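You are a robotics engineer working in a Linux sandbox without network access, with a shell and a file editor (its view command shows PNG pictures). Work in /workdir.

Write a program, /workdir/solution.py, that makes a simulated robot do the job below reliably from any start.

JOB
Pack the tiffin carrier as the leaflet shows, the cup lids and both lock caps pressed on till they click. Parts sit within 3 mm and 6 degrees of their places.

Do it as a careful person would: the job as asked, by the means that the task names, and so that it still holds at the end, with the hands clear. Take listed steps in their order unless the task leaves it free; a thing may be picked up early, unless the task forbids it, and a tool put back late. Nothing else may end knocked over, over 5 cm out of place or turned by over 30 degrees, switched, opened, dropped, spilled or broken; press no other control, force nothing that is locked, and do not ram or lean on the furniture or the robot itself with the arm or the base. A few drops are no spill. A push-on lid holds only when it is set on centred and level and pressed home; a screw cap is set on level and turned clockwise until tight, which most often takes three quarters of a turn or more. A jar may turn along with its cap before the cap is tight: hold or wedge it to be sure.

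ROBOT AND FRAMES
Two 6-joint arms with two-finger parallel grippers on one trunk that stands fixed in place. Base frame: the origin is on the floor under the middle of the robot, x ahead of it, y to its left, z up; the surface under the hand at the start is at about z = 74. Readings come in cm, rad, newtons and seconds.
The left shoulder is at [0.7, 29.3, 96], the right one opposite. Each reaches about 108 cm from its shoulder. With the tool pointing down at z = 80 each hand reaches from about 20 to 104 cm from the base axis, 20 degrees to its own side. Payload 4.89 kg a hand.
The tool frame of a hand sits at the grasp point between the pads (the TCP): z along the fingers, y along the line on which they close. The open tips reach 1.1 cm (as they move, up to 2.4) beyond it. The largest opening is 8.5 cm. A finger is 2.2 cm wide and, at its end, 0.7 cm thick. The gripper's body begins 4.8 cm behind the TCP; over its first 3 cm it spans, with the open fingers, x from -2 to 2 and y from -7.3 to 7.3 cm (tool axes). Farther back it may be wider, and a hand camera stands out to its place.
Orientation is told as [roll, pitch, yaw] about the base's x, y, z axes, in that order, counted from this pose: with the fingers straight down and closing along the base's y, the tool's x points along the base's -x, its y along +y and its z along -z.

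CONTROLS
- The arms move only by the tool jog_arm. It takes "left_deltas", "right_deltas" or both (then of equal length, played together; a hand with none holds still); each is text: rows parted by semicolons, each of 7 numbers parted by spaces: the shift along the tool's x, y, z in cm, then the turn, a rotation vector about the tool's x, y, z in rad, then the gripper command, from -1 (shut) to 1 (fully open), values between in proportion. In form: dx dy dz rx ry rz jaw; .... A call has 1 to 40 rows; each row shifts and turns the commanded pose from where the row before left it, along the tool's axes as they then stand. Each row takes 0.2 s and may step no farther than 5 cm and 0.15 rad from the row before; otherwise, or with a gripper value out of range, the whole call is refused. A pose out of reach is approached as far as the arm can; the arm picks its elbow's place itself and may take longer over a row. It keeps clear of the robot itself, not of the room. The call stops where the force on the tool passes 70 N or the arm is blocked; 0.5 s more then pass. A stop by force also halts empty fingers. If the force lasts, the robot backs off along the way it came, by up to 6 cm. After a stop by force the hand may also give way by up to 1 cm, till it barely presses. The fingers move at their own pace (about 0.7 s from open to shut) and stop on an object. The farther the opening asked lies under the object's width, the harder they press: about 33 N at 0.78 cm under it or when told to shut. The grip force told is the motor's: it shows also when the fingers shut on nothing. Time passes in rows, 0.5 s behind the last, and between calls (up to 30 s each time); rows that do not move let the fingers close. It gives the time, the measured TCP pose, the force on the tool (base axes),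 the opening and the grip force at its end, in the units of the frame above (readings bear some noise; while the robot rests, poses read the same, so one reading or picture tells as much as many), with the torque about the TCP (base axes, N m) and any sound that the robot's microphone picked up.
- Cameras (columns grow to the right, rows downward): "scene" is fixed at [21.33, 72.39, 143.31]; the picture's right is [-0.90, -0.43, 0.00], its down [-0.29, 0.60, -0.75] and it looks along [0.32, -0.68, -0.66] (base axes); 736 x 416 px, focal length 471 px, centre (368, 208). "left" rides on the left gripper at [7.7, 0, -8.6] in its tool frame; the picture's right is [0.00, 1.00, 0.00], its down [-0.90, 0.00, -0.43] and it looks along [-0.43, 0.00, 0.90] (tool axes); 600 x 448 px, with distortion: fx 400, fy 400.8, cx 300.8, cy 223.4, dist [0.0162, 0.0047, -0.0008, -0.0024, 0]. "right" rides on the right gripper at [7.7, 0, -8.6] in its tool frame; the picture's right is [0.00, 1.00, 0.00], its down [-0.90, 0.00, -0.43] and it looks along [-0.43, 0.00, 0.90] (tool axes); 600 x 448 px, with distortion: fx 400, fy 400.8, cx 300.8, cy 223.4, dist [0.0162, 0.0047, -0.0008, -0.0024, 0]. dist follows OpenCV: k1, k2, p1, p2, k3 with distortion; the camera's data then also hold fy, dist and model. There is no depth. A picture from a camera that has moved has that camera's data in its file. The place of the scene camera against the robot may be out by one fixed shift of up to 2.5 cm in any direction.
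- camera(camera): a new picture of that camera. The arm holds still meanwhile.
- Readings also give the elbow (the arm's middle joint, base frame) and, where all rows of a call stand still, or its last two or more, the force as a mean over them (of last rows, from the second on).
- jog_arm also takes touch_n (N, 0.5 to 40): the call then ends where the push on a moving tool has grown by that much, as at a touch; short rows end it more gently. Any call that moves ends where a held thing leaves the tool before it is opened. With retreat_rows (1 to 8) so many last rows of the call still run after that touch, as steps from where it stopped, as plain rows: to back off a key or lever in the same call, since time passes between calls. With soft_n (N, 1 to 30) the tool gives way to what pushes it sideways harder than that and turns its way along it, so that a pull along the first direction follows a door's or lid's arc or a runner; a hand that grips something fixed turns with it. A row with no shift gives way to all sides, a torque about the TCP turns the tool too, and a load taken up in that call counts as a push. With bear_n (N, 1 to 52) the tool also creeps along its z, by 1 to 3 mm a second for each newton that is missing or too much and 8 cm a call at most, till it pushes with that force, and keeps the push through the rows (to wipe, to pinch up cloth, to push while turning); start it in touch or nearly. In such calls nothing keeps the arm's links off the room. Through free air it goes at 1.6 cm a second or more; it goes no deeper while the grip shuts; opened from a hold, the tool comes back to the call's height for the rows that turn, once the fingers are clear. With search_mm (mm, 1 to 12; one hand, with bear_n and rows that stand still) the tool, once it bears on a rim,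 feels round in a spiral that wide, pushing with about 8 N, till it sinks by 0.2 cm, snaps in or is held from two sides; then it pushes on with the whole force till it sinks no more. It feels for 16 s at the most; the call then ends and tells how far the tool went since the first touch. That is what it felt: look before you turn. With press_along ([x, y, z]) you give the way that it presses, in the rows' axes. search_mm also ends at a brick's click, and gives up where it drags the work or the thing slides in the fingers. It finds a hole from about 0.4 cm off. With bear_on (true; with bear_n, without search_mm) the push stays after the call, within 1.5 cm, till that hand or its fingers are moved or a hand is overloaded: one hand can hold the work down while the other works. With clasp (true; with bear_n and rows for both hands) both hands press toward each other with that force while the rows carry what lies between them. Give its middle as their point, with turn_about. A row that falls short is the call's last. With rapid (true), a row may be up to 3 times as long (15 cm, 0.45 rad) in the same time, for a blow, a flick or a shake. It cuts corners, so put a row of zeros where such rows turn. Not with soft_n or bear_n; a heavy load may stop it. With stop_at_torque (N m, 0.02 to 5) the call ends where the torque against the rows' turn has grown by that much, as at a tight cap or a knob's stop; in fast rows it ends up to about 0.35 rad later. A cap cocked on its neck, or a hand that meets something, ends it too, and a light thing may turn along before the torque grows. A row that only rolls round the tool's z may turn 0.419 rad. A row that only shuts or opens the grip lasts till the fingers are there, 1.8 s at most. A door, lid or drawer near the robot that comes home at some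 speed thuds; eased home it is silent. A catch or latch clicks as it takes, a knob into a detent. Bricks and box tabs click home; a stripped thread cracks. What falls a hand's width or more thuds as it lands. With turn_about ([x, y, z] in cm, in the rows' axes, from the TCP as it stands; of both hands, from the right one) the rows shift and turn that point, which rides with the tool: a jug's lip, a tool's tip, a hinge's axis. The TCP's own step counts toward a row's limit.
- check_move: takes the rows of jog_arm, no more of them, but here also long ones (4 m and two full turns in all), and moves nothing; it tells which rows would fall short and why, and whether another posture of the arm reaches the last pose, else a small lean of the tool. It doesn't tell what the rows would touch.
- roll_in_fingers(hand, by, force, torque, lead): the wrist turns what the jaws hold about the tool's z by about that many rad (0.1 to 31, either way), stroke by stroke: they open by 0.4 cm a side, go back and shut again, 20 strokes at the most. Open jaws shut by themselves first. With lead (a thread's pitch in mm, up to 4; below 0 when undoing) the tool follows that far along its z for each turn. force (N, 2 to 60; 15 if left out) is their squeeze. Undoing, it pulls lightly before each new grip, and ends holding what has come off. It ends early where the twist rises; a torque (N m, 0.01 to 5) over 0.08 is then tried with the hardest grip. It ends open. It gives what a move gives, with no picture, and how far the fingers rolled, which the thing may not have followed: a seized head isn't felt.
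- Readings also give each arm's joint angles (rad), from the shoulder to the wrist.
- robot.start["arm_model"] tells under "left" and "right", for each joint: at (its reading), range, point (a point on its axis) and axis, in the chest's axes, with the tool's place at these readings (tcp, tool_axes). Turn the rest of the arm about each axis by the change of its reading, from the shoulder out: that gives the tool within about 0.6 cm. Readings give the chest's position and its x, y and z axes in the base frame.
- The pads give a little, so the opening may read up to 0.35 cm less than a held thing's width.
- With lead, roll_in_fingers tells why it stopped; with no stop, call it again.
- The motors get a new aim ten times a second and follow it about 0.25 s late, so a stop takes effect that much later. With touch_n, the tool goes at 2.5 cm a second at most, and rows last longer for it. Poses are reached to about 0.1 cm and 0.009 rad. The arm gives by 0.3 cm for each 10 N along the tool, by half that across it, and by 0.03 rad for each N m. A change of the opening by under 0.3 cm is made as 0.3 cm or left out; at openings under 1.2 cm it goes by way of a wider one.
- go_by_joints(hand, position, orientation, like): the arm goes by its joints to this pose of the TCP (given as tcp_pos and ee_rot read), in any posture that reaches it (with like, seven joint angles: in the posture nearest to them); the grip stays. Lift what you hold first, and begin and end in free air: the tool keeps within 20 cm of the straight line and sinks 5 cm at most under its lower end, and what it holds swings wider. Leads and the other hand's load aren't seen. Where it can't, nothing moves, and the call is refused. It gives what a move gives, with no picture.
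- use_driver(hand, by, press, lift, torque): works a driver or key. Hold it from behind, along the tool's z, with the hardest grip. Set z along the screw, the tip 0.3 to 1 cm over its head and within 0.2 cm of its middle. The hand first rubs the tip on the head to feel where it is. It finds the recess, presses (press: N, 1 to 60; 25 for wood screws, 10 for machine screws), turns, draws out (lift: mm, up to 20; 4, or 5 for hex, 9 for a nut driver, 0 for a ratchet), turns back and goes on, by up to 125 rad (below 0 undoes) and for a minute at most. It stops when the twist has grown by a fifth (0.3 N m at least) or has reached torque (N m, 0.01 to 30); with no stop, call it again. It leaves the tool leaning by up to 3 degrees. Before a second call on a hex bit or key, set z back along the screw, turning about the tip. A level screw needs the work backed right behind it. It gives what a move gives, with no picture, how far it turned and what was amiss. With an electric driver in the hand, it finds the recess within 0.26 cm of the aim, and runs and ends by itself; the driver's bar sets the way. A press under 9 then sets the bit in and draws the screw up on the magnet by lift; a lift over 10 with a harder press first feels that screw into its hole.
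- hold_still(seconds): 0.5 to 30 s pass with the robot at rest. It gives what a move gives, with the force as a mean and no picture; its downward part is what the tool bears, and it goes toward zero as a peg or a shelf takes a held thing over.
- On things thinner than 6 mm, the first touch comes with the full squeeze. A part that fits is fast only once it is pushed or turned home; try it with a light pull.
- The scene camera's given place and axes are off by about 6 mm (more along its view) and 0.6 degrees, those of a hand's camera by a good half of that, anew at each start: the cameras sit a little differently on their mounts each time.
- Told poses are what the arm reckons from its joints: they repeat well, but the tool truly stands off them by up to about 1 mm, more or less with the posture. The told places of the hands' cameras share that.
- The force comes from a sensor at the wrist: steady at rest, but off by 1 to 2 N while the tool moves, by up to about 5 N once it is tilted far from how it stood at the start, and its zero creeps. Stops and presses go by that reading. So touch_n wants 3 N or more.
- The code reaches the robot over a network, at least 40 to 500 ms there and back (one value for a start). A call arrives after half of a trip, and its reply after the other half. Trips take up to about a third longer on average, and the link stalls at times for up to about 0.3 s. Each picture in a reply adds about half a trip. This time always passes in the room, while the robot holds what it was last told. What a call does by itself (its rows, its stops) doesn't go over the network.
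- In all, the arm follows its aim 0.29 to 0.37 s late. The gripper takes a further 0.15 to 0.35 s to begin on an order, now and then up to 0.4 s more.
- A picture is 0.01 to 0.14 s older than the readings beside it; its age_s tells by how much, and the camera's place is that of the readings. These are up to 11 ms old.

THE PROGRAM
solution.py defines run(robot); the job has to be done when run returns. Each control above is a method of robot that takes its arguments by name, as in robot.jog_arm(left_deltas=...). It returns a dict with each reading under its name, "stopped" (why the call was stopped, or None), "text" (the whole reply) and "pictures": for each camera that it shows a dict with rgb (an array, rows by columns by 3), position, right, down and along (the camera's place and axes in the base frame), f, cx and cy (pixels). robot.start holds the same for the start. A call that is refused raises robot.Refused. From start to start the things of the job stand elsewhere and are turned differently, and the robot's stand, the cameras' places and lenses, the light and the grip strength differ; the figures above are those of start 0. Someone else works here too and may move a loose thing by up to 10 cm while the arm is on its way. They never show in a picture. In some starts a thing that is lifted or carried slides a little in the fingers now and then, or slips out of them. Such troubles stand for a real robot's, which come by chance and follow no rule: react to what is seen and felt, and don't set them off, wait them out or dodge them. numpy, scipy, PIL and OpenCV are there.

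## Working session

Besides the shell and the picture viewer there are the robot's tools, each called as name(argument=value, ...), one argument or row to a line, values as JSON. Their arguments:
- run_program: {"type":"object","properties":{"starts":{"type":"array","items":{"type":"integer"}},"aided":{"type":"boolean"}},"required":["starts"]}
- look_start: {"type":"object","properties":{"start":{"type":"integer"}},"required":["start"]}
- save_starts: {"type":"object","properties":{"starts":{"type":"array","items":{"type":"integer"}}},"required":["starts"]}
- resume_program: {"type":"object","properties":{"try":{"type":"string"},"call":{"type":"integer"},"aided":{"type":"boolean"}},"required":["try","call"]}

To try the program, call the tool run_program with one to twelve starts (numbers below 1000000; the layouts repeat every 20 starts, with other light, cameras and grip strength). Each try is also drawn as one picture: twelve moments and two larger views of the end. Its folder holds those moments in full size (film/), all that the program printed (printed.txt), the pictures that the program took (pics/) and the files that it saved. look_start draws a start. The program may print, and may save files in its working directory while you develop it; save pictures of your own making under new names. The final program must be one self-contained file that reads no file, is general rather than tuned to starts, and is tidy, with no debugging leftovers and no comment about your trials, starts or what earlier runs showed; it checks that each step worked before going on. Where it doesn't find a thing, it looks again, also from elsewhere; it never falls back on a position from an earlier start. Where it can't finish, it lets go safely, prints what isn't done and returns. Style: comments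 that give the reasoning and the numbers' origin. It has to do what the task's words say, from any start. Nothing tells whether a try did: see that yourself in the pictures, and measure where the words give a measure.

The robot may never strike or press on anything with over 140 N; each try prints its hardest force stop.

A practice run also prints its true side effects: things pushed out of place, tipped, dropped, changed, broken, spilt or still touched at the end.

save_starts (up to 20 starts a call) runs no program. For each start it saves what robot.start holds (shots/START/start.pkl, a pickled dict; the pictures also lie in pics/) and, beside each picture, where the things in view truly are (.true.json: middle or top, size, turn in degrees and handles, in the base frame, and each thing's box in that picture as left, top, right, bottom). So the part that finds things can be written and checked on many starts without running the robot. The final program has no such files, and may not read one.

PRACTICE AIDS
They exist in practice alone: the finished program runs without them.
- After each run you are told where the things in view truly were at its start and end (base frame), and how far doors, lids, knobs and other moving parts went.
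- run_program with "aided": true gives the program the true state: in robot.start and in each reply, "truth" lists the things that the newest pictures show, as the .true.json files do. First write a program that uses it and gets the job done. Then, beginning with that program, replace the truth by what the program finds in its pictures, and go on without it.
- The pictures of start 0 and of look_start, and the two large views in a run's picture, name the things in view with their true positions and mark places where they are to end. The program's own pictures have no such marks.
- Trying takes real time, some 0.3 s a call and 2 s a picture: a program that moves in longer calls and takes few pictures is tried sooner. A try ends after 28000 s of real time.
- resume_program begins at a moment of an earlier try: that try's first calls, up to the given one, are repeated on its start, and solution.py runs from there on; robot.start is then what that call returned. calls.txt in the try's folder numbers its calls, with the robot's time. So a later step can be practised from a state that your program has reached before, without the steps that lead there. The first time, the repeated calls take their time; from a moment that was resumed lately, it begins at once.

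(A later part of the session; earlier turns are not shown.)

```bash
cd /workdir; cat src/30_vision.py src/40_arm.py
```

```text
# ---------------------------------------------------------------------------- seeing

class Shot:
    """A hand camera's picture, with what is needed to lay a model over it."""

    def __init__(self, picture, arm):
        self.arm, self.tool, self.told = arm, arm.aim, told_camera(picture)
        self.focal = np.array([picture["f"], picture.get("fy", picture["f"])])
        self.centre = np.array([picture["cx"], picture["cy"]])
        self.lens = np.array(picture.get("dist", np.zeros(5)), float)
        rgb = cv2.GaussianBlur(picture["rgb"].astype(np.float32), (0, 0), 0.7)
        self.size = np.array(rgb.shape[1::-1])
        # Ratios of colours hold through shade and exposure; the added 4 tames the grain in the dark.
        red, green, blue = cv2.split(np.log(rgb + 4))
        self.tinted = np.dstack([red - green, green - blue, rgb.mean(2)])
        # Where the red nears the top of its range, orange things are washed out by about this much.
        self.glare = 0.3 * np.clip((rgb[..., 0] - 220) / 30, 0, 1)
        # Each channel is scaled so that a step of 1 within two pixels stands clear of the grain.
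        self.channels = [rgb.mean(2) / 7, ((red + green) / 2 - blue + self.glare) / 0.07, (green - blue) / 0.035,
                         (green - red) / 0.07, (red - 2 * green + blue) / 0.04]
        fingers = finger_boxes(arm.reading("gripper_width"))
        self.fingers = np.vstack([fingers, fingers[:, [0, 1, 3, 2, 4, 5]] * (1, 1, -1, -1, 1, 1)])
        self.load = None  # the outline of a held part, once `hide` has marked it

    @property
    def camera(self):
        return self.told @ self.arm.correction

    @property
    def eye(self):
        return self.camera[:3, 3]

    @property
    def colours(self):
        """Each pixel's log(red / green), log(green / blue) and brightness, as in white light."""
        return self.tinted - np.float32([*self.arm.tint, 0])

    def project(self, points):
        local = moved(inverse(self.camera), points)
        x, y = (local[:, :2] / np.maximum(local[:, 2:], 0.1)).clip(-3, 3).T
        k1, k2, p1, p2 = self.lens[:4]
        r2 = x * x + y * y
        gain = 1 + k1 * r2 + k2 * r2 * r2
        return self.centre + self.focal * np.c_[x * gain + 2 * p1 * x * y + p2 * (r2 + 2 * x * x),
                                                y * gain + 2 * p2 * x * y + p1 * (r2 + 2 * y * y)]

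    def point_at(self, pixel, z):
        """Where a pixel's ray meets a level plane. The lens bends it too little to matter here."""
        ray = self.camera[:3, :3] @ np.r_[(pixel - self.centre) / self.focal, 1]
        return self.eye + ray * (z - self.eye[2]) / min(ray[2], -0.05)

    def shows(self, points):
        """Which points lie in the picture and behind neither the fingers nor the load."""
        pixels = self.project(points)
        shown = ((pixels > 3) & (pixels < self.size - 4)).all(1)
        if self.load is not None:
            shown &= sample(self.load, pixels[:, None])[:, 0] == 0
        low = shown & (pixels[:, 1] > self.centre[1])  # the fingers are in the picture's lower half
        if low.any():
            to_tool = inverse(self.tool)
            eye = moved(to_tool, self.eye)
            rays = (moved(to_tool, points[low]) - eye + 1e-9).T[:, None]
            sides = [(self.fingers[:, k::2] + grow - eye).T[..., None] / rays for k, grow in ((0, -0.05), (1, 0.05))]
            enter, leave = np.minimum(*sides).max(0), np.maximum(*sides).min(0)
            shown[low] = ~((enter < leave) & (enter > 0) & (enter < 0.97)).any(0)
        return shown

    def hide(self, points):
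        self.load = np.zeros(self.size[::-1], np.uint8)
        hull = cv2.convexHull(self.project(points).astype(np.int32))
        cv2.fillConvexPoly(self.load, hull, 255)
        cv2.polylines(self.load, [hull], True, 255, 12)

    def mask(self, colour, leeway=0.0):
        low, high = np.reshape(colour, (2, 2)).T + self.arm.tint + [[-leeway], [leeway]]
        warmer, yellower, light = cv2.split(self.tinted)
        return np.uint8((warmer + self.glare > low[0]) & (warmer < high[0]) & (light > 25)
                        & (yellower + self.glare / 2 > low[1]) & (yellower < high[1]))


def sample(image, pixels):
    """The image's values at (..., 2) pixel positions."""
    grid = pixels.astype(np.float32).reshape(len(pixels), -1, 2)
    values = cv2.remap(image, grid, None, cv2.INTER_LINEAR, borderMode=cv2.BORDER_REPLICATE)
    return values.reshape(pixels.shape[:-1] + image.shape[2:])


class Match:
    """A model's edges laid over a picture, each with the way to the nearest such edge in it."""

    def __init__(self, shot, kind, place, reach):
        edges = kind.edges_at(place, shot.eye)
        points = moved(place, edges[:, :3])
        shown = shot.shows(points)
        self.shot, self.enough_shown = shot, shown.mean() > kind.least_shown
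        edges, self.points = edges[shown], points[shown]
        self.offset, self.found = np.zeros(len(edges)), np.zeros(len(edges), bool)
        self.pull = np.zeros((len(edges), 3))  # how a point's motion moves its edge, in px per cm
        if len(edges):
            self.search(edges, place, reach)

    def search(self, edges, place, reach):
        shot = self.shot
        pixels = shot.project(self.points)
        along = unit(shot.project(self.points + 0.01 * edges[:, 3:6] @ place[:3, :3].T) - pixels)
        outward = along[:, ::-1] * (-1, 1)
        steps = np.arange(-reach - 2, reach + 3)
        lines = (pixels[:, None, None] + outward[:, None, None] * steps[:, None, None]
                 + along[:, None, None] * np.array([-1, 0, 1])[:, None])
        profile = np.zeros((len(edges), len(steps)))
        for channel in set(edges[:, 6].astype(int)):
            rows = edges[:, 6] == channel
            profile[rows] = sample(shot.channels[channel], lines[rows]).mean(2)
        fall = profile[:, :-2] - profile[:, 2:]
        before, here, after, steps = fall[:, :-2], fall[:, 1:-1], fall[:, 2:], steps[2:-2]
        merit = np.where((here >= before) & (here > after) & (here > 1),
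                         np.sqrt(abs(here)) * np.exp(-(steps / reach) ** 2), 0)
        best = np.arange(len(edges)), merit.argmax(1)
        bend = np.minimum(before[best] - 2 * here[best] + after[best], -1e-6)
        self.offset = steps[best[1]] + np.clip((before[best] - after[best]) / bend / 2, -0.5, 0.5)
        self.found = merit[best] > 0
        local = moved(inverse(shot.camera), self.points)
        slope = np.c_[outward, -(outward * local[:, :2]).sum(1) / local[:, 2]]
        self.pull = shot.focal[0] / local[:, 2:] * slope @ shot.camera[:3, :3].T

    def levers(self, axes):
        """How the edges move with a twist of the part in these axes."""
        return np.c_[self.pull @ axes[:3, :3], np.cross(self.points - axes[:3, 3], self.pull) @ axes[:3, :3]]


def agreement(matches, within=1.5):
    """The share of the shown edges that the pictures bear out; 0 where too little is shown."""
    if not any(match.enough_shown for match in matches):
        return 0.0
    return np.concatenate([m.found * np.exp(-(m.offset / within) ** 2 / 2) for m in matches]).mean()


def robust_step(matches, levers, reach, spread, so_far):
    """The least-squares step that closes the offsets, held by a prior and deaf to stray edges."""
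    offsets = np.concatenate([match.offset for match in matches])
    found = np.concatenate([match.found for match in matches])
    stiffness = np.diag(1 / np.square(spread))
    step = np.zeros(len(spread))
    for scale in (reach, reach / 2, reach / 4, reach / 4):
        weights = found / (1 + ((offsets - levers @ step) / max(scale, 0.7)) ** 2) / max(scale, 1.5) ** 2
        step = np.linalg.solve((levers.T * weights) @ levers + stiffness,
                               (levers.T * weights) @ offsets - stiffness @ so_far)
    return step


def spread(x, y, z, roll, pitch, yaw):
    """How far a guess may be off, in cm and degrees."""
    return np.r_[x, y, z, np.radians([roll, pitch, yaw])] + 1e-4


LEVEL = spread(3, 3, 0.15, 0, 0, 20)
FREE = spread(3, 3, 2, 25, 25, 20)


def fit(kind, guess, shots, doubt, reaches=(12, 8, 5, 3, 2), axes=None):
    """Moves a guessed pose until the part's edges lie on those in the pictures. Gives pose and agreement."""
    axes = shift(*moved(guess, kind.middle)) if axes is None else axes
    change, place = np.zeros(6), guess
    for reach in reaches:
        matches = [Match(shot, kind, place, reach) for shot in shots]
        change += robust_step(matches, np.vstack([m.levers(axes) for m in matches]), reach, doubt, change)
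        place = axes @ twist(change) @ inverse(axes) @ guess
    return place, agreement([Match(shot, kind, place, 3) for shot in shots])


def best_fit(kind, guesses, shots, doubt, keep=3, reaches=(12, 8, 5, 3, 2), axes=None):
    """Fits from the most promising of several guesses and gives the best outcome."""
    if len(guesses) > keep:
        guesses = sorted(guesses, key=lambda guess: -agreement(
            [Match(shot, kind, guess, reaches[0]) for shot in shots], reaches[0] / 3))[:keep]
    return max((fit(kind, guess, shots, doubt, reaches, axes) for guess in guesses), key=lambda result: result[1])


def spun(kind, place, degrees):
    """The pose turned about the vertical through the part's mark."""
    axis = shift(*moved(place, kind.mark))
    return axis @ turn("z", degrees) @ inverse(axis) @ place


def fit_any_yaw(kind, guess, shot, doubt):
    """As fit, for a part that may be turned any way about the vertical."""
    if kind.spin < 180 and abs(guess[2, 0 if kind is CAP else 2]) > 0.7:  # it is round
        return fit(kind, guess, [shot], doubt, (8, 5, 3))
    for step, reaches in ((15, (8, 5, 3)), (6, (4, 3, 2))):
        guesses = [spun(kind, guess, angle) for angle in range(0, 180 if tilt_of(guess) < 45 else 360, step)]
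        guess, score = best_fit(kind, guesses, [shot], doubt, 2, reaches)
    return guess, score


def settled(kind, guess, shots):
    """As fit, from a near guess. The part is taken to rest flat unless a tilt fits clearly better."""
    place, score = fit(kind, guess, shots, FREE, (5, 3, 2))
    flat, flat_score = fit(kind, kind.levelled(place), shots, spread(1, 1, 1, 0, 0, 10), (5, 3, 2))
    return (flat, flat_score) if flat_score > score - 0.07 else (place, score)


def tipped(kind, place, by=24):
    """The pose tipped to four sides, as a part lies across the board's edge."""
    middle = shift(*moved(place, kind.middle))
    return [middle @ turn("z", way) @ turn("x", by) @ turn("z", -way) @ inverse(middle) @ place
            for way in yaw_of(place) + np.arange(0, 360, 90)]


def patches(shot, colour, area, z, leeway):
    """The middles of the patches in a picture that have this colour and, at this height, about this area."""
    scale = shot.focal[0] / length(shot.point_at(shot.centre, z) - shot.eye)
    # Closing bridges a string, a rod or a hole; opening parts neighbours that touch in the picture.
    mask = shot.mask(colour, leeway)
    for operation, size in ((cv2.MORPH_CLOSE, 0.7), (cv2.MORPH_OPEN, 0.3 * math.sqrt(area))):
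        brush = cv2.getStructuringElement(cv2.MORPH_ELLIPSE, (round(size * scale / 2) * 2 + 1,) * 2)
        mask = cv2.morphologyEx(mask, operation, brush)
    _, _, stats, middles = cv2.connectedComponentsWithStats(mask)
    for pixels, middle in zip(stats[1:, cv2.CC_STAT_AREA], middles[1:]):
        point, right, below = (shot.point_at(middle + step, z) for step in ((0, 0), (1, 0), (0, 1)))
        if 0.45 < pixels * length(np.cross(right - point, below - point)) / area < 2.4:
            yield point


def painted_as(place, shots):
    """Which tier stands there, by the colour of its outer wall."""
    points = moved(place, circle(6.8, 3.0))
    outward = unit(points - moved(place, (0, 0, 3.0)))
    colours = np.vstack([sample(shot.colours, shot.project(points))[
        shot.shows(points) & ((outward * unit(shot.eye - points)).sum(1) > 0.25)] for shot in shots])
    if len(colours) < 8:
        return None
    return min(TIERS, key=lambda tier: length(np.median(colours[:, :2], axis=0) - tier.paint))


def is_reversed(kind, place, shots):
    """Whether a flat lid or a cup on its side is the other way round than its outline has suggested."""
    shot = shots[kind is CUP]
    top_shown = place[:3, 2] @ (shot.eye - moved(place, kind.middle)) > 0

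    def colour(radius, inset):  # on the end that faces the camera
        ring = circle(radius, kind.height - inset if top_shown else inset)
        return np.median(sample(shot.colours, shot.project(moved(place, ring))), axis=0)

    if kind is CUP:  # its top is yellow with dhal
        return abs(place[2, 2]) < 0.7 and (colour(1.2, 0)[1] > 0.45) != top_shown
    # From below, a lid shows a bright rim round a dark wall.
    return abs(place[2, 2]) > 0.7 and (colour(2.45, 0.15)[2] < 0.88 * colour(2.74, 0.15)[2]) == top_shown


def detect(kind, shots, is_taken, floor, way, leeway):
    """The scores and poses of the parts that pictures from high up show lying in this way on this floor."""
    found, tried, doubt = [], [], spread(1, 1, 1, 10, 10, 10)
    colour, area, mark = kind.sight(way)
    for point in (point for shot in shots for point in patches(shot, colour, area, floor + mark[2], leeway)):
        guess = kind.resting(way, point - mark)
        if is_taken(kind, guess) or any(gap_between(guess, other) < 0.7 for other in tried):
            continue
        tried.append(guess)
        near = [shot for shot in shots if shot.shows(moved(guess, kind.body[::4])).mean() > 0.7]
        near = sorted(near, key=lambda shot: length(shot.eye - point))[:3]
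        if not near or (kind in TIERS and painted_as(guess, shots) is not kind):
            continue
        place, _ = fit_any_yaw(kind, guess, near[0], spread(3, 3, 0.3, 2, 2, 20))
        place, score = fit(kind, place, near, doubt, (5, 3, 2))
        if score < 0.6:
            place, score = best_fit(kind, [place] + tipped(kind, place), near, doubt, 5, (8, 5, 3, 2))
        found.append((score, place))
    return found


def find_rectangle(kind, shots, z, likeness, may_lie_at):
    """Where on a level plane a rectangle stands out most from its surround, by each pixel's likeness to it."""
    shape, corner = (90, 170), np.array([30, -80])  # 1 cm cells over all that the arms reach
    points = np.c_[np.indices(shape).reshape(2, -1).T + corner, np.full(np.prod(shape), z)]
    votes, looks = np.zeros(shape), np.full(shape, 1e-3)
    for shot in shots:
        shown = shot.shows(points).reshape(shape)
        votes += shown * sample(likeness(shot), shot.project(points).reshape(*shape, 2))
        looks += shown
    maps = np.dstack([votes / looks, may_lie_at(points).reshape(shape)])
    inner = (kind.size[1] | 1, kind.size[0] | 1)
    outer = (inner[0] + 6, inner[1] + 6)
    results = []
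    for yaw in range(-30, 31):
        turning = cv2.getRotationMatrix2D((shape[1] / 2, shape[0] / 2), yaw, 1)
        share, allowed = cv2.split(
            cv2.warpAffine(maps, turning, shape[::-1], flags=cv2.INTER_LINEAR | cv2.WARP_INVERSE_MAP))
        inside, around = (cv2.boxFilter(share, -1, size, normalize=False) for size in (inner, outer))
        contrast = inside / np.prod(inner) - (around - inside) / (np.prod(outer) - np.prod(inner))
        _, top, _, spot = cv2.minMaxLoc(contrast * allowed)
        results.append((top, upright((*(corner + (turning @ (*spot, 1))[::-1]), TABLE), yaw)))
    return max(results, key=lambda result: result[0])

# ---------------------------------------------------------------------------- the arms

FULL_OPENING = 8.53


def posture(side, tools):
    """Solves the arm for many tool poses. The lengths are those of robot.start["arm_model"].

    Gives the span that upper arm and forearm have to bridge (they add up to 81.7), the last
    joint's angle and the arm's bearing (both rad), and points along wrist and forearm.
    """
    sign = 1 if side == "left" else -1
    shoulder = np.array([6.0, 42.0 * sign, 96.0])
    tool_x, tool_z = tools[:, :3, 0], tools[:, :3, 2]
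    wrist = tools[:, :3, 3] - 24.2 * tool_z
    east, north = (wrist - shoulder)[:, :2].T
    bearing = np.arctan2(north, east) + sign * np.arcsin(np.minimum(13.4 / np.hypot(east, north), 1))
    out = np.c_[np.cos(bearing), np.sin(bearing), 0 * bearing]
    across = np.cross((0, 0, 1), out)
    link = unit(np.cross(tool_z, across))
    bend = wrist - 10 * link
    forearm_end = bend + 13.4 * sign * across
    span = length(forearm_end - shoulder, axis=1)
    rise = np.arcsin((forearm_end - shoulder)[:, 2] / span) + np.arccos(
        np.clip((42.5 ** 2 + span ** 2 - 39.2 ** 2) / (2 * 42.5 * span), -1, 1))
    elbow = shoulder + 42.5 * (out * np.cos(rise)[:, None] + np.outer(np.sin(rise), (0, 0, 1)))
    roll = np.arctan2((np.cross(tool_x, link) * tool_z).sum(1), -(tool_x * link).sum(1))
    links = [wrist + 5 * tool_z, wrist, wrist - 2 * tool_z, bend - 2 * link, bend + 3 * link,
             (bend + forearm_end) / 2] + [forearm_end + f * (elbow - forearm_end) for f in np.arange(0, 0.7, 0.15)]
    return span, roll, bearing, np.stack(links, 1)


def reachable(side, tools, longest=80.7):
    """True for poses with the elbow neither stretched nor folded and the wrist off its stop at 3.05 rad."""
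    span, roll, _, _ = posture(side, tools)
    return (span < longest) & (span > 25) & (abs(roll) < 2.95)


def glide(side, start, end, step, ease=False):
    """Tool poses from start (left out) to end, at most `step` cm and 1.8 * step degrees apart.

    The turn is split into a spin about the vertical and a lean, so a level load stays level, and
    the spin goes round the way that keeps the wrist off its stop.
    """
    change = end[:3, :3] @ start[:3, :3].T
    quaternion = Rotation.from_matrix(change).as_quat()
    spin = 2 * math.atan2(quaternion[2], quaternion[3])
    lean = Rotation.from_matrix(turn("z", -math.degrees(spin))[:3, :3] @ change).as_rotvec()
    _, roll, bearing, _ = posture(side, np.array([start, end]))
    spin += 2 * math.pi * round((np.diff(bearing - roll)[0] - spin) / (2 * math.pi))
    travel = end[:3, 3] - start[:3, 3]
    count = max(1, math.ceil(max(length(travel), math.degrees(math.hypot(spin, length(lean))) / 1.8) / step))
    weights = np.r_[0.25, 0.6, np.ones(count - 1), 0.6, 0.25] if ease and count > 1 else np.ones(count)
    share = np.cumsum(weights)[:, None] / weights.sum()
    tools = np.tile(np.eye(4), (len(share), 1, 1))
    tools[:, :3, :3] = (Rotation.from_rotvec(share * (0, 0, spin))
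                        * Rotation.from_rotvec(share * lean)).as_matrix() @ start[:3, :3]
    tools[:, :3, 3] = start[:3, 3] + share * travel
    return tools


def told_camera(picture):
    left, _, right = np.linalg.svd(np.c_[picture["right"], picture["down"], picture["along"]])
    return pose(left @ right, picture["position"])


class Arm:
    """One arm with its gripper and camera.

    The tool's pose is taken from the camera's told pose whenever there is a picture, so that
    what the camera measures and where the tool is sent share one frame.
    """

    def __init__(self, robot, side):
        self.robot, self.side = robot, side
        self.reply = robot.start
        self.offset = np.zeros(3)       # tool by the camera minus tool by the readings
        self.aim = self.felt_pose()
        self.mount = inverse(self.aim) @ told_camera(robot.start["pictures"][side])
        self.correction = np.eye(4)     # the true camera in the told camera's frame
        self.tint = np.zeros(2)         # what light and camera add to the two ratios of colours
        self.opening = FULL_OPENING     # as last asked
        self.load = None                # the part in the fingers
        self.hold = None                # its pose in the tool frame
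        self.width = None               # its width between the pads
        self.clicked = False            # set whenever a snap is heard

    def reading(self, name):
        return self.reply[f"{self.side}_{name}"]

    def felt_pose(self):
        attitude = Rotation.from_euler("xyz", self.reading("ee_rot")).as_matrix() @ DOWN[:3, :3]
        return pose(attitude, np.add(self.reading("tcp_pos"), self.offset))

    def follow(self, tools, **options):
        """Sends the tool through these poses, a row each. Gives the reason of a stop, or None."""
        for first in range(0, len(tools), 40):
            rows = []
            for tool in tools[first:first + 40]:
                row = np.r_[untwist(inverse(self.aim) @ tool), 2 * self.opening / FULL_OPENING - 1]
                rows.append(" ".join(f"{value:.5f}" for value in row))
                self.aim = tool
            try:
                self.reply = self.robot.jog_arm(**{f"{self.side}_deltas": "; ".join(rows)}, **options)
            except self.robot.Refused as refusal:
                self.shoot()  # tells where the tool has stayed
                raise Setback(f"a move was refused: {refusal}") from refusal
            self.clicked |= any(sound in str(self.reply.get("heard")) for sound in ("snap", "click"))
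            stopped = self.reply["stopped"]
            if stopped:
                self.aim = self.felt_pose()
                if "left the tool" not in stopped:
                    return stopped
                if self.load:
                    raise Slipped(f"the {self.load.kind.name} slipped out of the fingers")
                return self.follow(self.path_to(tools[-1], 1.0), **options)  # only a pressed part was left
        # After a press, or a pose that was out of reach, the next rows count from where the tool really is.
        if "bear_n" not in options and length(self.felt_pose()[:3, 3] - self.aim[:3, 3]) > 0.6:
            self.aim = self.felt_pose()
        return None

    def path_to(self, tool, step):
        return list(glide(self.side, self.aim, tool, step))

    def feel_to(self, tool, force=4.0):
        """Moves till the tool is there or something pushes back. Gives the way that is left.

        Rows of 1.2 mm at the end keep the overshoot of a stop, which takes 0.3 s, under 2 mm or 6 N.
        """
        way = tool[:3, 3] - self.aim[:3, 3]
        near = shift(*(-unit(way) * min(1.4, length(way)))) @ tool
        tools = self.path_to(near, 0.5) + list(glide(self.side, near, tool, 0.12))
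        stopped = self.follow(tools + [tool], touch_n=force)
        return np.dot(tool[:3, 3] - self.aim[:3, 3], unit(way)) if stopped else 0.0

    def bear(self, tools, force, way):
        """Pushes along a way with this force while the tool goes through these poses."""
        self.follow(tools, bear_n=force, press_along=list(np.dot(way, self.aim[:3, :3])))

    def ease_off(self, by):
        """Takes a push back, by as much as the arm has given, and learns where the tool has got to."""
        self.follow([shift(z=by) @ self.aim] * 3)
        self.aim = self.felt_pose()

    def move(self, *waypoints, step=4.0):
        """A move through free air. Two rows of rest at its end let the arm settle."""
        corners = [self.aim, *waypoints]
        tools = [tool for start, end in zip(corners, waypoints)
                 for tool in glide(self.side, start, end, step, ease=True)]
        stopped = self.follow(tools + [corners[-1]] * 2)
        if stopped:
            raise Setback(f"the {self.side} arm was stopped: {stopped}")

    def grip(self, opening):
        """Asks for an opening. Two more rows cover the 0.4 s by which the gripper may start late."""
        self.opening = min(opening, FULL_OPENING)
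        self.follow([self.aim] * 3)

    def holds(self, kind):
        """Whether the fingers press on something of the right width. Empty, they read 0.2 N at most."""
        forces = [self.reading("gripper_force")]
        for _ in range(3 * kind.soft):  # single readings scatter by 0.35 N
            self.reply = self.robot.hold_still(seconds=0.5)
            forces.append(self.reading("gripper_force"))
        return (np.mean(forces) > (0.45 if kind.soft else 6)
                and abs(self.reading("gripper_width") - self.width) < min(0.55, 0.7 * self.width))

    def close_on(self, kind, width):
        """Takes hold of a part. False where the fingers don't find it.

        Asked for over a millimetre less than they meet, the jaws drive with 20 N, which would dent
        soft food. So that is approached by 0.6 mm at a time and held with about 1 N. The jaws make
        no change under 3 mm, hence each try starts from a wider opening.
        """
        self.width = width
        for opening in np.arange(width + 0.12, width - 0.5, -0.06) if kind.soft else [max(0, width - kind.squeeze)]:
            if kind.soft:
                self.grip(opening + 0.4)
            self.grip(opening)
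            if self.holds(kind):
                return True
        return False

    def shoot(self):
        picture = self.robot.camera(camera=self.side)["pictures"][self.side]
        self.aim = told_camera(picture) @ inverse(self.mount)
        self.offset = self.aim[:3, 3] - self.reading("tcp_pos")
        return Shot(picture, self)

    def viewpoint(self, target, distance, yaw, pitch):
        """The tool pose that shows the target just above the picture's middle, clear of the fingers."""
        attitude = turn("z", yaw) @ turn("y", pitch) @ DOWN
        seen_at = moved(attitude @ self.mount, distance * unit(np.array([0, -0.08, 1])))
        return shift(*(np.asarray(target) - seen_at)) @ attitude
```

```bash
cd /workdir; cat src/50_room.py src/60_bench.py
```

```text
# ---------------------------------------------------------------------------- keeping clear

# The hand behind its fingers, as boxes in the tool frame with 4 mm to spare: linkage, base,
# camera, and the plug box opposite the camera.
HAND_BOXES = np.array([(-2, 2, -7.3, 7.3, -11, -4.8), (-3.9, 3.9, -4.2, 4.2, -18, -7.8),
                       (3.5, 9.6, -1.6, 1.6, -13, -7), (-5.9, -3, -1.8, 1.8, -13, -8.8)]) + (-0.4, 0.4) * 3
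LINK_RADIUS = 6.0


class Part:
    def __init__(self, kind, place):
        self.kind, self.pose = kind, place
        self.seat = None  # once it is packed: its pose in the carrier's frame

    @property
    def middle(self):
        return moved(self.pose, self.kind.middle)

    @property
    def shell(self):
        return moved(self.pose, self.kind.shell)


def raised(frame, by):
    return shift(z=by) @ frame


def backed(tool, by):
    """The tool drawn back as nearly straight up as keeps its fingers on both sides of a part.

    Fingers that lean by over 40 degrees may reach in under something, so they also draw back along themselves.
    """
    closing, fingers = tool[:3, 1], tool[:3, 2]
    return shift(*(by * unit((0, 0, 1) - closing * closing[2] - fingers * (fingers[2] > -0.77)))) @ tool


class Room:
    """What one arm has to keep clear of, at one opening and with or without a load."""

    def __init__(self, side, board, things, opening, load=None, hold=None):
        self.side, self.to_board = side, inverse(board.pose)
        self.points = np.vstack([thing.shell for thing in (board, *things)])
        self.tall = self.points[self.points[:, 2] > BOARD + 7]
        self.boxes = np.vstack([finger_boxes(opening), HAND_BOXES])
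        corners = np.vstack([box_corners(box) for box in self.boxes])
        self.corners = np.vstack([corners, corners * (1, -1, 1)])
        self.hold = hold if load else None
        if load is not None:
            self.load_box = np.c_[load.kind.shell.min(0), load.kind.shell.max(0)]
            self.load_box[2, 0] = 0
            self.corners = np.vstack([self.corners, moved(hold, load.kind.body[::3])])

    def gap(self, tool, links):
        """The least distance from hand, load, wrist and forearm to anything; below 0 they overlap."""
        corners = moved(tool, self.corners)
        over_board = (abs(moved(self.to_board, corners)[:, :2]) < Board.bounds[-1, :2]).all(1)
        gaps = [3.0, (corners[:, 2] - np.where(over_board, BOARD, TABLE)).min(), links[:, 2].min() - LINK_RADIUS - BOARD]
        near = self.points[((self.points > corners.min(0) - 3) & (self.points < corners.max(0) + 3)).all(1)]
        if len(near):
            local = moved(inverse(tool), near).T
            local[1] = abs(local[1])  # the hand is the same on both sides
            gaps.append(np.maximum(self.boxes.T[0::2, :, None] - local[:, None],
                                   local[:, None] - self.boxes.T[1::2, :, None]).max(0).min())
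            if self.hold is not None:
                local = moved(inverse(tool @ self.hold), near)
                gaps.append(np.maximum(self.load_box[:, 0] - local, local - self.load_box[:, 1]).max(1).min())
        tall = self.tall[self.tall[:, 2] > links[:, 2].min() - LINK_RADIUS - 3]
        if len(tall):
            gaps.append(length(tall[:, None] - links, axis=2).min() - LINK_RADIUS)
        return min(gaps)

    def gaps(self, tools):
        return np.array([self.gap(tool, links) for tool, links in zip(tools, posture(self.side, tools)[3])])

    def strain(self, tool, rise, way=raised):
        """The cost of coming down to a pose from `rise` above it; infinite where that can't be."""
        if tool[2, 2] > -0.35:
            return math.inf
        column = np.array([way(tool, by) for by in np.linspace(0, rise, 1 + math.ceil(rise / 2))])
        if not reachable(self.side, column).all():
            return math.inf
        span, roll, _, links = posture(self.side, column)
        gap = math.inf
        for step, step_links in zip(column, links):
            gap = min(gap, self.gap(step, step_links))
            if gap < 0.03:
                return math.inf
        return 6 * max(0, 0.5 - gap) + max(0, span.max() - 77) / 2 + abs(roll[0]) / 4

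    def lifted(self, tool, height, longest=80.6):
        """The pose at no less than this height, drawn in toward the shoulder till the arm's span is short enough."""
        tool = raised(tool, max(0, height - tool[2, 3]))
        for _ in range(30):
            span, _, bearing, _ = posture(self.side, tool[None])
            if span[0] < longest:
                break
            tool = shift(-math.cos(bearing[0]), -math.sin(bearing[0])) @ tool
        return tool

    def route(self, start, goal, ceiling):
        """Waypoints up, over and down: the best trade between a short way and a wide berth, or None."""
        ends = np.array([start, goal])
        end_gaps, longest = self.gaps(ends) - 0.15, max(80.7, posture(self.side, ends)[0][0] + 0.1)
        lowest = max(start[2, 3], goal[2, 3])
        if gap_between(start, goal) > 6:
            lowest = max(lowest, *(ceiling + tool[2, 3] - moved(tool, self.corners)[:, 2].min() for tool in ends))
        routes = [[goal]] if min(start[2, 3], goal[2, 3]) >= lowest - 3 or gap_between(start, goal) <= 6 else []
        for height in np.arange(lowest, max(lowest + 8, 114), 3.5):
            up, down = self.lifted(start, height), self.lifted(goal, height)
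            routes.append([up, down, goal])
            # A leaning tool stretches the arm as it spins, so it may have to do that nearer to the shoulder.
            routes += [[up, self.lifted(up, 0, span), self.lifted(down, 0, span), down, goal] for span in (76, 70, 62)]
        best, best_cost = None, math.inf
        for waypoints in routes:
            tools = np.vstack([glide(self.side, a, b, 1.5) for a, b in zip([start] + waypoints, waypoints)])
            if len(tools) >= best_cost or not reachable(self.side, tools[len(tools) > 3 and 3:], longest).all():
                continue
            # It keeps 1 cm off everything, except near the plumb line of an end that has less room.
            steps = np.diff(np.vstack([[start], tools]), axis=0)
            gain = 0.05 * np.cumsum(length(steps[:, :2, 3], axis=1) + 10 * length(steps[:, :3, :3], axis=(1, 2)))
            needed = np.minimum(1.0, np.minimum(end_gaps[0] + gain, end_gaps[1] + gain[-1] - gain))
            gaps = self.gaps(tools)
            cost = len(tools) + 10 * (np.maximum(0, 2 - gaps) ** 2).sum()
            if (gaps > needed).all() and cost < best_cost:
                best, best_cost = waypoints, cost
        return best

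# ---------------------------------------------------------------------------- knowing where things are

class Carrier(Kind):
    """The frame with all that is packed so far, as one model made of what shows on top."""

    name, distance = "carrier", 29
    least_shown = 0.12  # a load hides most of it

    def __init__(self, packed):
        top = [part for part in packed if part.kind.threaded or part.kind is FRAME][-1]
        self.height = 2 * moved(top.seat, top.kind.middle)[2]
        self.whole, self.pieces = [top], np.zeros((0, 7))
        lids = [part for part in packed if part.kind in (COVER, HANDLE)]
        if lids or top is not packed[-1]:  # the tier's floor, or its rim too, is covered
            tier = [part for part in packed if part.kind in TIERS][-1]
            self.whole = lids
            # In the shadow of a held tier the navy rim stands out only by its colour.
            rim = edge(Tier.rim[:, :3], WARM)
            if top.kind not in (HANDLE, CAP):  # the handle's sleeves hide the eyes
                self.pieces = self.seated(tier, Tier.eyes if lids else np.vstack([rim, Tier.eyes]))

    @staticmethod
    def seated(part, edges):
        return np.c_[moved(part.seat, edges[:, :3]), edges[:, 3:6] @ part.seat[:3, :3].T, edges[:, 6]]

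    def edges(self, eye):
        return np.vstack([self.pieces] + [self.seated(part, part.kind.edges(moved(inverse(part.seat), eye)))
                                          for part in self.whole])


class Bench:
    """The two arms and the map of the work place, and all the ways of looking that keep it true."""

    def __init__(self, robot):
        self.arms = [Arm(robot, side) for side in ("left", "right")]
        self.board = Part(Board(), upright((70, 0, TABLE)))  # a stand-in until the first survey
        self.leaflet, self.pins = [], []
        self.parts, self.packed = [], []
        self.carrier_seen_by = None
        self.strays = {}  # the kinds of which one went astray, each with a height at which it may lie

    @property
    def frame(self):
        return self.packed[0]

    def loose(self, kind):
        return [part for part in self.parts if part.kind is kind and part.seat is None]

    def in_carrier(self, kind, place):
        middle = moved(place, kind.middle)
        return (length(middle[:2] - self.frame.pose[:2, 3]) < ROD_X + 1
                and middle[2] > self.frame.pose[2, 3] + 0.7 + kind.middle[2])

    def room(self, arm, opening=None, without=None):
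        """What the arm meets as it is, or, with an opening, what the bare hand would meet."""
        things = [part for part in self.parts + self.leaflet + self.pins if part not in (without, arm.load)]
        if opening is None:
            return Room(arm.side, self.board, things, arm.opening, arm.load, arm.hold)
        return Room(arm.side, self.board, things, opening)

    # ---- moving about

    def route(self, arm, goal):
        # Any loose thing may have been moved unseen, so the way leads over the tallest of them:
        # the bare frame, and later the handle.
        tallest = ROD_TOP if len(self.packed) < 2 else HANDLE.height
        return self.room(arm).route(arm.aim, goal, BOARD + tallest + 1.5)

    def park(self, arm):
        """Out of the other arm's way, high up in front of the arm's own shoulder."""
        spot = shift(40, 52 if arm.side == "left" else -52, 110) @ DOWN
        if length(arm.aim[:3, 3] - spot[:3, 3]) > 1:
            self.travel(arm, spot, alone=False)

    def travel(self, arm, goal, alone=True):
        for other in self.arms:
            if alone and other is not arm:
                self.park(other)
        route = self.route(arm, goal)
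        if route is None:
            raise Setback(f"the {arm.side} hand finds no free way")
        arm.move(*route, step=3.0 if arm.load else 4.5)

    def view(self, arm, target, distance, dislike, without=None):
        """Takes a picture from the free viewpoint that is least disliked.

        dislike(direction, tool) is a cost in degrees; the direction points from the target to the eye.
        """
        arm.opening = FULL_OPENING  # the fingers leave the picture's middle on the way
        room = self.room(arm)
        screens = np.vstack([part.shell for part in self.parts if part is not without]) - target
        screens = screens[(screens[:, 2] > 1) & (length(screens, axis=1) < distance)]
        options = []
        for yaw, pitch, extra in itertools.product(range(-180, 180, 20), (-36, -24, -12, 0, 11, 21), (0, 4, 9)):
            tool = arm.viewpoint(target, distance + extra, yaw, pitch)
            direction = unit(moved(tool, arm.mount[:3, 3]) - target)
            in_the_way = (length(np.cross(screens, direction), axis=1) < 2.5).sum() if without else 0
            swing = math.degrees(length(untwist(inverse(arm.aim) @ tool)[3:]))
            options.append((dislike(direction, tool) + 2 * extra + swing / 12 + min(in_the_way, 40), tool))
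        options.sort(key=lambda option: option[0])
        tools = np.array([tool for _, tool in options])
        for tool in tools[reachable(arm.side, tools)]:
            if room.gaps(tool[None])[0] > 1.5 and self.route(arm, tool):
                self.travel(arm, tool)
                return arm.shoot()
        raise Setback(f"the {arm.side} hand finds no place to look from")

    def view_twice(self, arm, target, distance, part=None, apart=40):
        """One picture from above and one from aside, which together give height and tilt.

        A part that lies on its side is best seen from where its top faces.
        """
        face = part.pose[:3, 2] * (1, 1, 0) if part and part.kind is not CAP else np.zeros(3)
        first = self.view(arm, target, distance, lambda way, _: angle_between(way, (0, 0, 1)), part)
        second = self.view(arm, target, distance, lambda way, _: (
            abs(angle_between(way, first.eye - target) - apart) + angle_between(way, (0, 0, 1)) / 4 - 60 * way @ face), part)
        return [first, second]

    # ---- the whole table

    def sweep(self, yaw=0):
        """Overlapping pictures from 46 cm, by each arm of its half of the table."""
        shots = []
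        for arm, sign in zip(self.arms, (1, -1)):
            arm.opening = FULL_OPENING
            for x, y, pitch in ((60, 2, 12), (60, 26, 12), (60, 50, 12), (82, 50, 0), (82, 26, 0), (82, 2, 0)):
                tool = arm.viewpoint((x, sign * y, BOARD), 46, sign * yaw, pitch)
                self.travel(arm, self.room(arm).lifted(tool, 0))
                shots.append(arm.shoot())
        return shots

    def is_taken(self, kind, place):
        """True far off the board, on the leaflet, whose drawings mimic the parts, and where a known part stands."""
        if (abs(moved(inverse(self.board.pose), place[:3, 3])[:2]) > np.divide(Board.size, 2) + 22).any():
            return True
        for leaflet in self.leaflet:
            behind, aside, _ = moved(inverse(leaflet.pose), place[:3, 3])
            if behind > -2.5 and abs(aside) < 22 + behind:
                return True
        if kind in self.strays:  # it may have fallen into or onto another part
            return any(length(part.middle - moved(place, kind.middle)) < 1.3 for part in self.parts)
        return any(length(part.shell[:, :2] - place[:2, 3], axis=1).min() < 1.0
                   or gap_between(part.pose, place) < min(part.kind.radius, part.kind.distance / 5)
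                   for part in self.parts if part.shell[:, 2].max() > place[2, 3] + 0.3)

    def missing(self, kind):
        return kind.count - sum(part.kind is kind for part in self.parts)

    def add_missing(self, kinds, shots):
        """Puts on the map what the pictures show of these kinds.

        Sunlight washes a colour out and shade blends it with the table's, so till the parts are
        found for sure, the limits are also tried narrower and wider. Such finds count for less.
        """
        found = collections.defaultdict(list)
        for (leeway, least), kind in itertools.product(((0, 0.75), (-0.05, 0.7), (0.07, 0.7), (0.14, 0.65), (0.22, 0.5)), kinds):
            lies = itertools.product({BOARD, self.strays[kind]}, range(len(kind.rests))) if kind in self.strays else [(BOARD, 0)]
            if self.missing(kind):
                found[kind] += [(score - abs(leeway), place) for floor, way in lies
                                for score, place in detect(kind, shots, self.is_taken, floor, way, leeway)]
            for score, place in sorted(found[kind], key=lambda result: -result[0]):
                if score > least and self.missing(kind) and not self.is_taken(kind, place):
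                    self.parts.append(Part(kind, place))

    def map_out(self, shots, kinds):
        # In any light the board is redder than the table, by 5 on that channel's scale.
        contrast, place = find_rectangle(self.board.kind, shots, BOARD, lambda shot: shot.channels[RED].clip(-2, 5) / 5,
                                         lambda points: np.ones(len(points)))
        if contrast < 0.2:
            raise Setback("the work board was not found")
        self.board.pose = fit(self.board.kind, place, shots, spread(2, 2, 0, 0, 0, 3))[0]
        # Its known colour then tells each camera's tint. The redder half of the samples is bare board.
        spots = moved(self.board.pose, list(itertools.product(range(-16, 17), range(-43, 44), [1])))
        for arm in self.arms:
            seen = np.vstack([sample(shot.tinted, shot.project(spots))[shot.shows(spots), :2] for shot in shots if shot.arm is arm])
            redness = seen @ (1, -1)
            arm.tint = np.median(seen[redness > np.median(redness)], axis=0) - Board.colour

        def just_behind_board(points):
            behind, aside, _ = moved(inverse(self.board.pose), points).T
            return (behind > 16) & (behind < 38) & (abs(aside) < 40)

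        contrast, place = find_rectangle(Leaflet(), shots, TABLE, lambda shot: shot.mask(Leaflet.colour), just_behind_board)
        self.leaflet = [Part(Leaflet(), place)] if contrast > 0.25 else []
        self.parts = []
        self.add_missing(kinds, shots)

    def calibrate(self, arm):
        """Finds how the camera truly sits on the hand, which is some millimetres off what is told.

        A tier is seen from all sides; only the true mount lets one pose of it fit every picture.
        """
        home = np.array([70, 15 if arm.side == "left" else -15, BOARD])
        tiers = sorted((part for part in self.parts if part.kind in TIERS), key=lambda part: length(part.middle - home))
        for tier in tiers * 2:
            shots, felt = [], []
            for yaw, pitch in ((0, 21), (0, -24), (-80, 0), (-140, 11), (80, 0), (140, 11)):
                wish = arm.viewpoint(tier.middle, 27, yaw, pitch)
                shots.append(self.view(arm, tier.middle, 27, lambda _, tool: 3 * math.degrees(
                    length(untwist(inverse(wish) @ tool)[3:]))))
                felt.append(np.array(arm.reading("tcp_pos")))
            # The told camera and the told TCP differ by the told mount and by one fixed shift.
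            turned = np.vstack([np.c_[shot.tool[:3, :3], np.eye(3)] for shot in shots])
            apart = np.concatenate([shot.told[:3, 3] - tcp for shot, tcp in zip(shots, felt)])
            arm.mount[:3, 3] = np.linalg.lstsq(turned, apart, rcond=None)[0][:3]
            start = fit_any_yaw(tier.kind, fit(tier.kind, tier.pose, shots[:1], LEVEL, (30, 15, 8))[0], shots[0], LEVEL)[0]
            place, change = start, np.r_[np.zeros(6), untwist(arm.correction)]
            for reach in (24, 16, 12, 8, 5, 3, 2, 2):
                matches = [Match(shot, tier.kind, place, reach) for shot in shots]
                levers = np.vstack([np.c_[m.levers(start), -m.levers(m.shot.camera)] for m in matches])
                change += robust_step(matches, levers, reach, np.r_[FREE, spread(0.5, 0.5, 0.5, 0.5, 0.5, 0.5)], change)
                place, arm.correction = start @ twist(change[:6]), twist(change[6:])
            if min(agreement([Match(shot, tier.kind, place, 3)]) for shot in shots) > 0.5:
                return
            arm.correction = np.eye(4)
        raise Setback(f"the {arm.side} camera could not be calibrated")

    def survey(self):
        shots = self.sweep()
        self.map_out(shots, (*TIERS, FRAME, COVER))
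        for arm in self.arms[::-1]:
            self.calibrate(arm)
        self.map_out(shots, KINDS)
        for kind in KINDS:
            self.search(kind)
        self.packed = self.loose(FRAME)
        self.frame.seat = np.eye(4)
        self.set_carrier(FRAME.levelled(self.frame.pose))

    def search(self, kind, arm=None, near=None):
        """Looks for the parts of a kind that are not on the map: near a point, then all over from three sides."""
        if near is not None:
            self.add_missing([kind], self.view_twice(arm, near, kind.distance + 16, apart=25))
        for yaw in (-50, 50, 0):
            if self.missing(kind):
                self.add_missing(KINDS, self.sweep(yaw))
        if self.missing(kind):
            raise Setback(f"a {kind.name} is nowhere to be seen")

    # ---- single parts

    def measure(self, part, shots):
        """The pose of a part from close pictures, or None where it isn't there."""
        kind, reaches = part.kind, (24, 14, 8, 5, 3, 2)
        place, score = fit(kind, part.pose, shots, FREE, reaches)
        if score < 0.85:  # a part that is tipped or turned can mislead a fit that starts from the old pose
            middle, yaw = moved(place, kind.middle), kind.rest_of(place)[1]
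            guesses = [place, *tipped(kind, kind.levelled(place))]
            for way in range(len(kind.rests)):
                rough = [fit(kind, kind.centred(way, at, yaw), shots, spread(3, 3, 2, 0, 0, 0), reaches[:3])[0]
                         for at in (middle, part.middle)] + [kind.resting(way, (*middle[:2], BOARD), yaw)]
                rough = [fit_any_yaw(kind, guess, shots[0], LEVEL)[0] for guess in rough]
                # Lying on its side, it looks much the same from above either way round.
                guesses += rough + [spun(kind, guess, 180) for guess in rough if way == 1]
            place, _ = best_fit(kind, guesses, shots, FREE, len(guesses), reaches[1:])
        place, score = settled(kind, place, shots)
        return place if score > 0.58 else None

    def find(self, arm, part):
        """Brings a loose part's pose up to date and gives the pictures. If it is gone, it is searched for."""
        kind = part.kind
        for farther in (0, 4):
            shots = self.view_twice(arm, part.middle, kind.distance + farther, part)
            place = self.measure(part, shots)
            if place is not None:
                break
        else:
            self.parts.remove(part)
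            self.strays[kind] = part.middle[2] - kind.middle[2] if self.in_carrier(kind, part.pose) else BOARD
            self.search(kind, arm, part.middle)
            raise Setback(f"the {kind.name} was not where it was expected")
        part.pose = place
        if kind in (CUP, LID) and is_reversed(kind, place, shots):
            part.pose = settled(kind, place @ kind.resting(2), shots)[0]
        if kind is CAP and not self.faces_bore(arm, part):  # its outline hardly tells its ends apart
            part.pose = settled(CAP, place @ turn("z", 180), shots)[0]
        return shots

    def faces_bore(self, arm, cap):
        """Whether the bore is at the end at which the cap's pose has it. Seen from 42 degrees aside, it is dark."""
        axis = cap.pose[:3, 0]
        if cap.middle[2] > self.frame.pose[2, 3] + ROD_TOP - 0.9:  # only a rod holds it so high
            return axis[2] > 0
        shot = self.view(arm, cap.middle, 14, lambda way, _: angle_between(way, (0, 0, 1)) + 3 * min(
            abs(angle_between(way, sign * axis) - 42) for sign in (-1, 1)), cap)
        from_behind = np.dot(shot.eye - cap.middle, axis) > 0
        end = fit(CAP, cap.pose @ turn("z", 180 * from_behind), [shot], spread(0.3, 0.3, 0.1, 0, 0, 3), (14, 8, 5, 3))[0]
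        bore, face = (sample(shot.colours, shot.project(moved(end @ CAP.lying, lathe(rings, count=12))))[:, 2]
                      for rings in ([(0.08, 0), (0.16, 0), (0.24, 0)], [(0.62, 0)]))
        # The bore has a fifth of the brass's brightness at most, the closed end about as much.
        return (np.percentile(bore, 25) < 0.45 * np.median(face)) != from_behind

    # ---- the carrier

    def set_carrier(self, place):
        for part in self.packed:
            part.pose = place @ part.seat

    def fit_carrier(self, shots, doubt, reaches=(12, 8, 5, 3, 2)):
        """Updates the carrier's pose where the pictures bear it out. Gives their agreement."""
        place, score = fit(Carrier(self.packed), self.frame.pose, shots, doubt, reaches)
        if score > 0.58:
            self.set_carrier(place)
        return score

    def find_carrier(self, arm):
        """Measures the carrier with the arm that will load it, as the two arms differ by up to 2 mm."""
        carrier = Carrier(self.packed)
        for distance in (carrier.distance, carrier.distance + 12, carrier.distance):
            shots = self.view_twice(arm, moved(self.frame.pose, carrier.middle), distance)
            if self.fit_carrier(shots, spread(3, 3, 0.5, 0, 0, 20), (24, 14, 8, 5, 3, 2)) > 0.58:
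                self.carrier_seen_by = arm
                return
            # It may have been moved by up to 10 cm.
            guesses = [shift(x, y) @ self.frame.pose for x, y in itertools.product(range(-12, 13, 2), repeat=2)]
            place = best_fit(carrier, guesses, shots[:1], LEVEL, 12, (16, 12, 8, 5))[0]
            place, score = fit_any_yaw(carrier, place, shots[0], LEVEL)
            if score > 0.58:  # of the two ways round, take the one that keeps the filled seats filled
                self.set_carrier(place @ turn("z", 0 if place[:3, 0] @ self.frame.pose[:3, 0] > 0 else 180))
        raise Setback("the carrier was not found")
```

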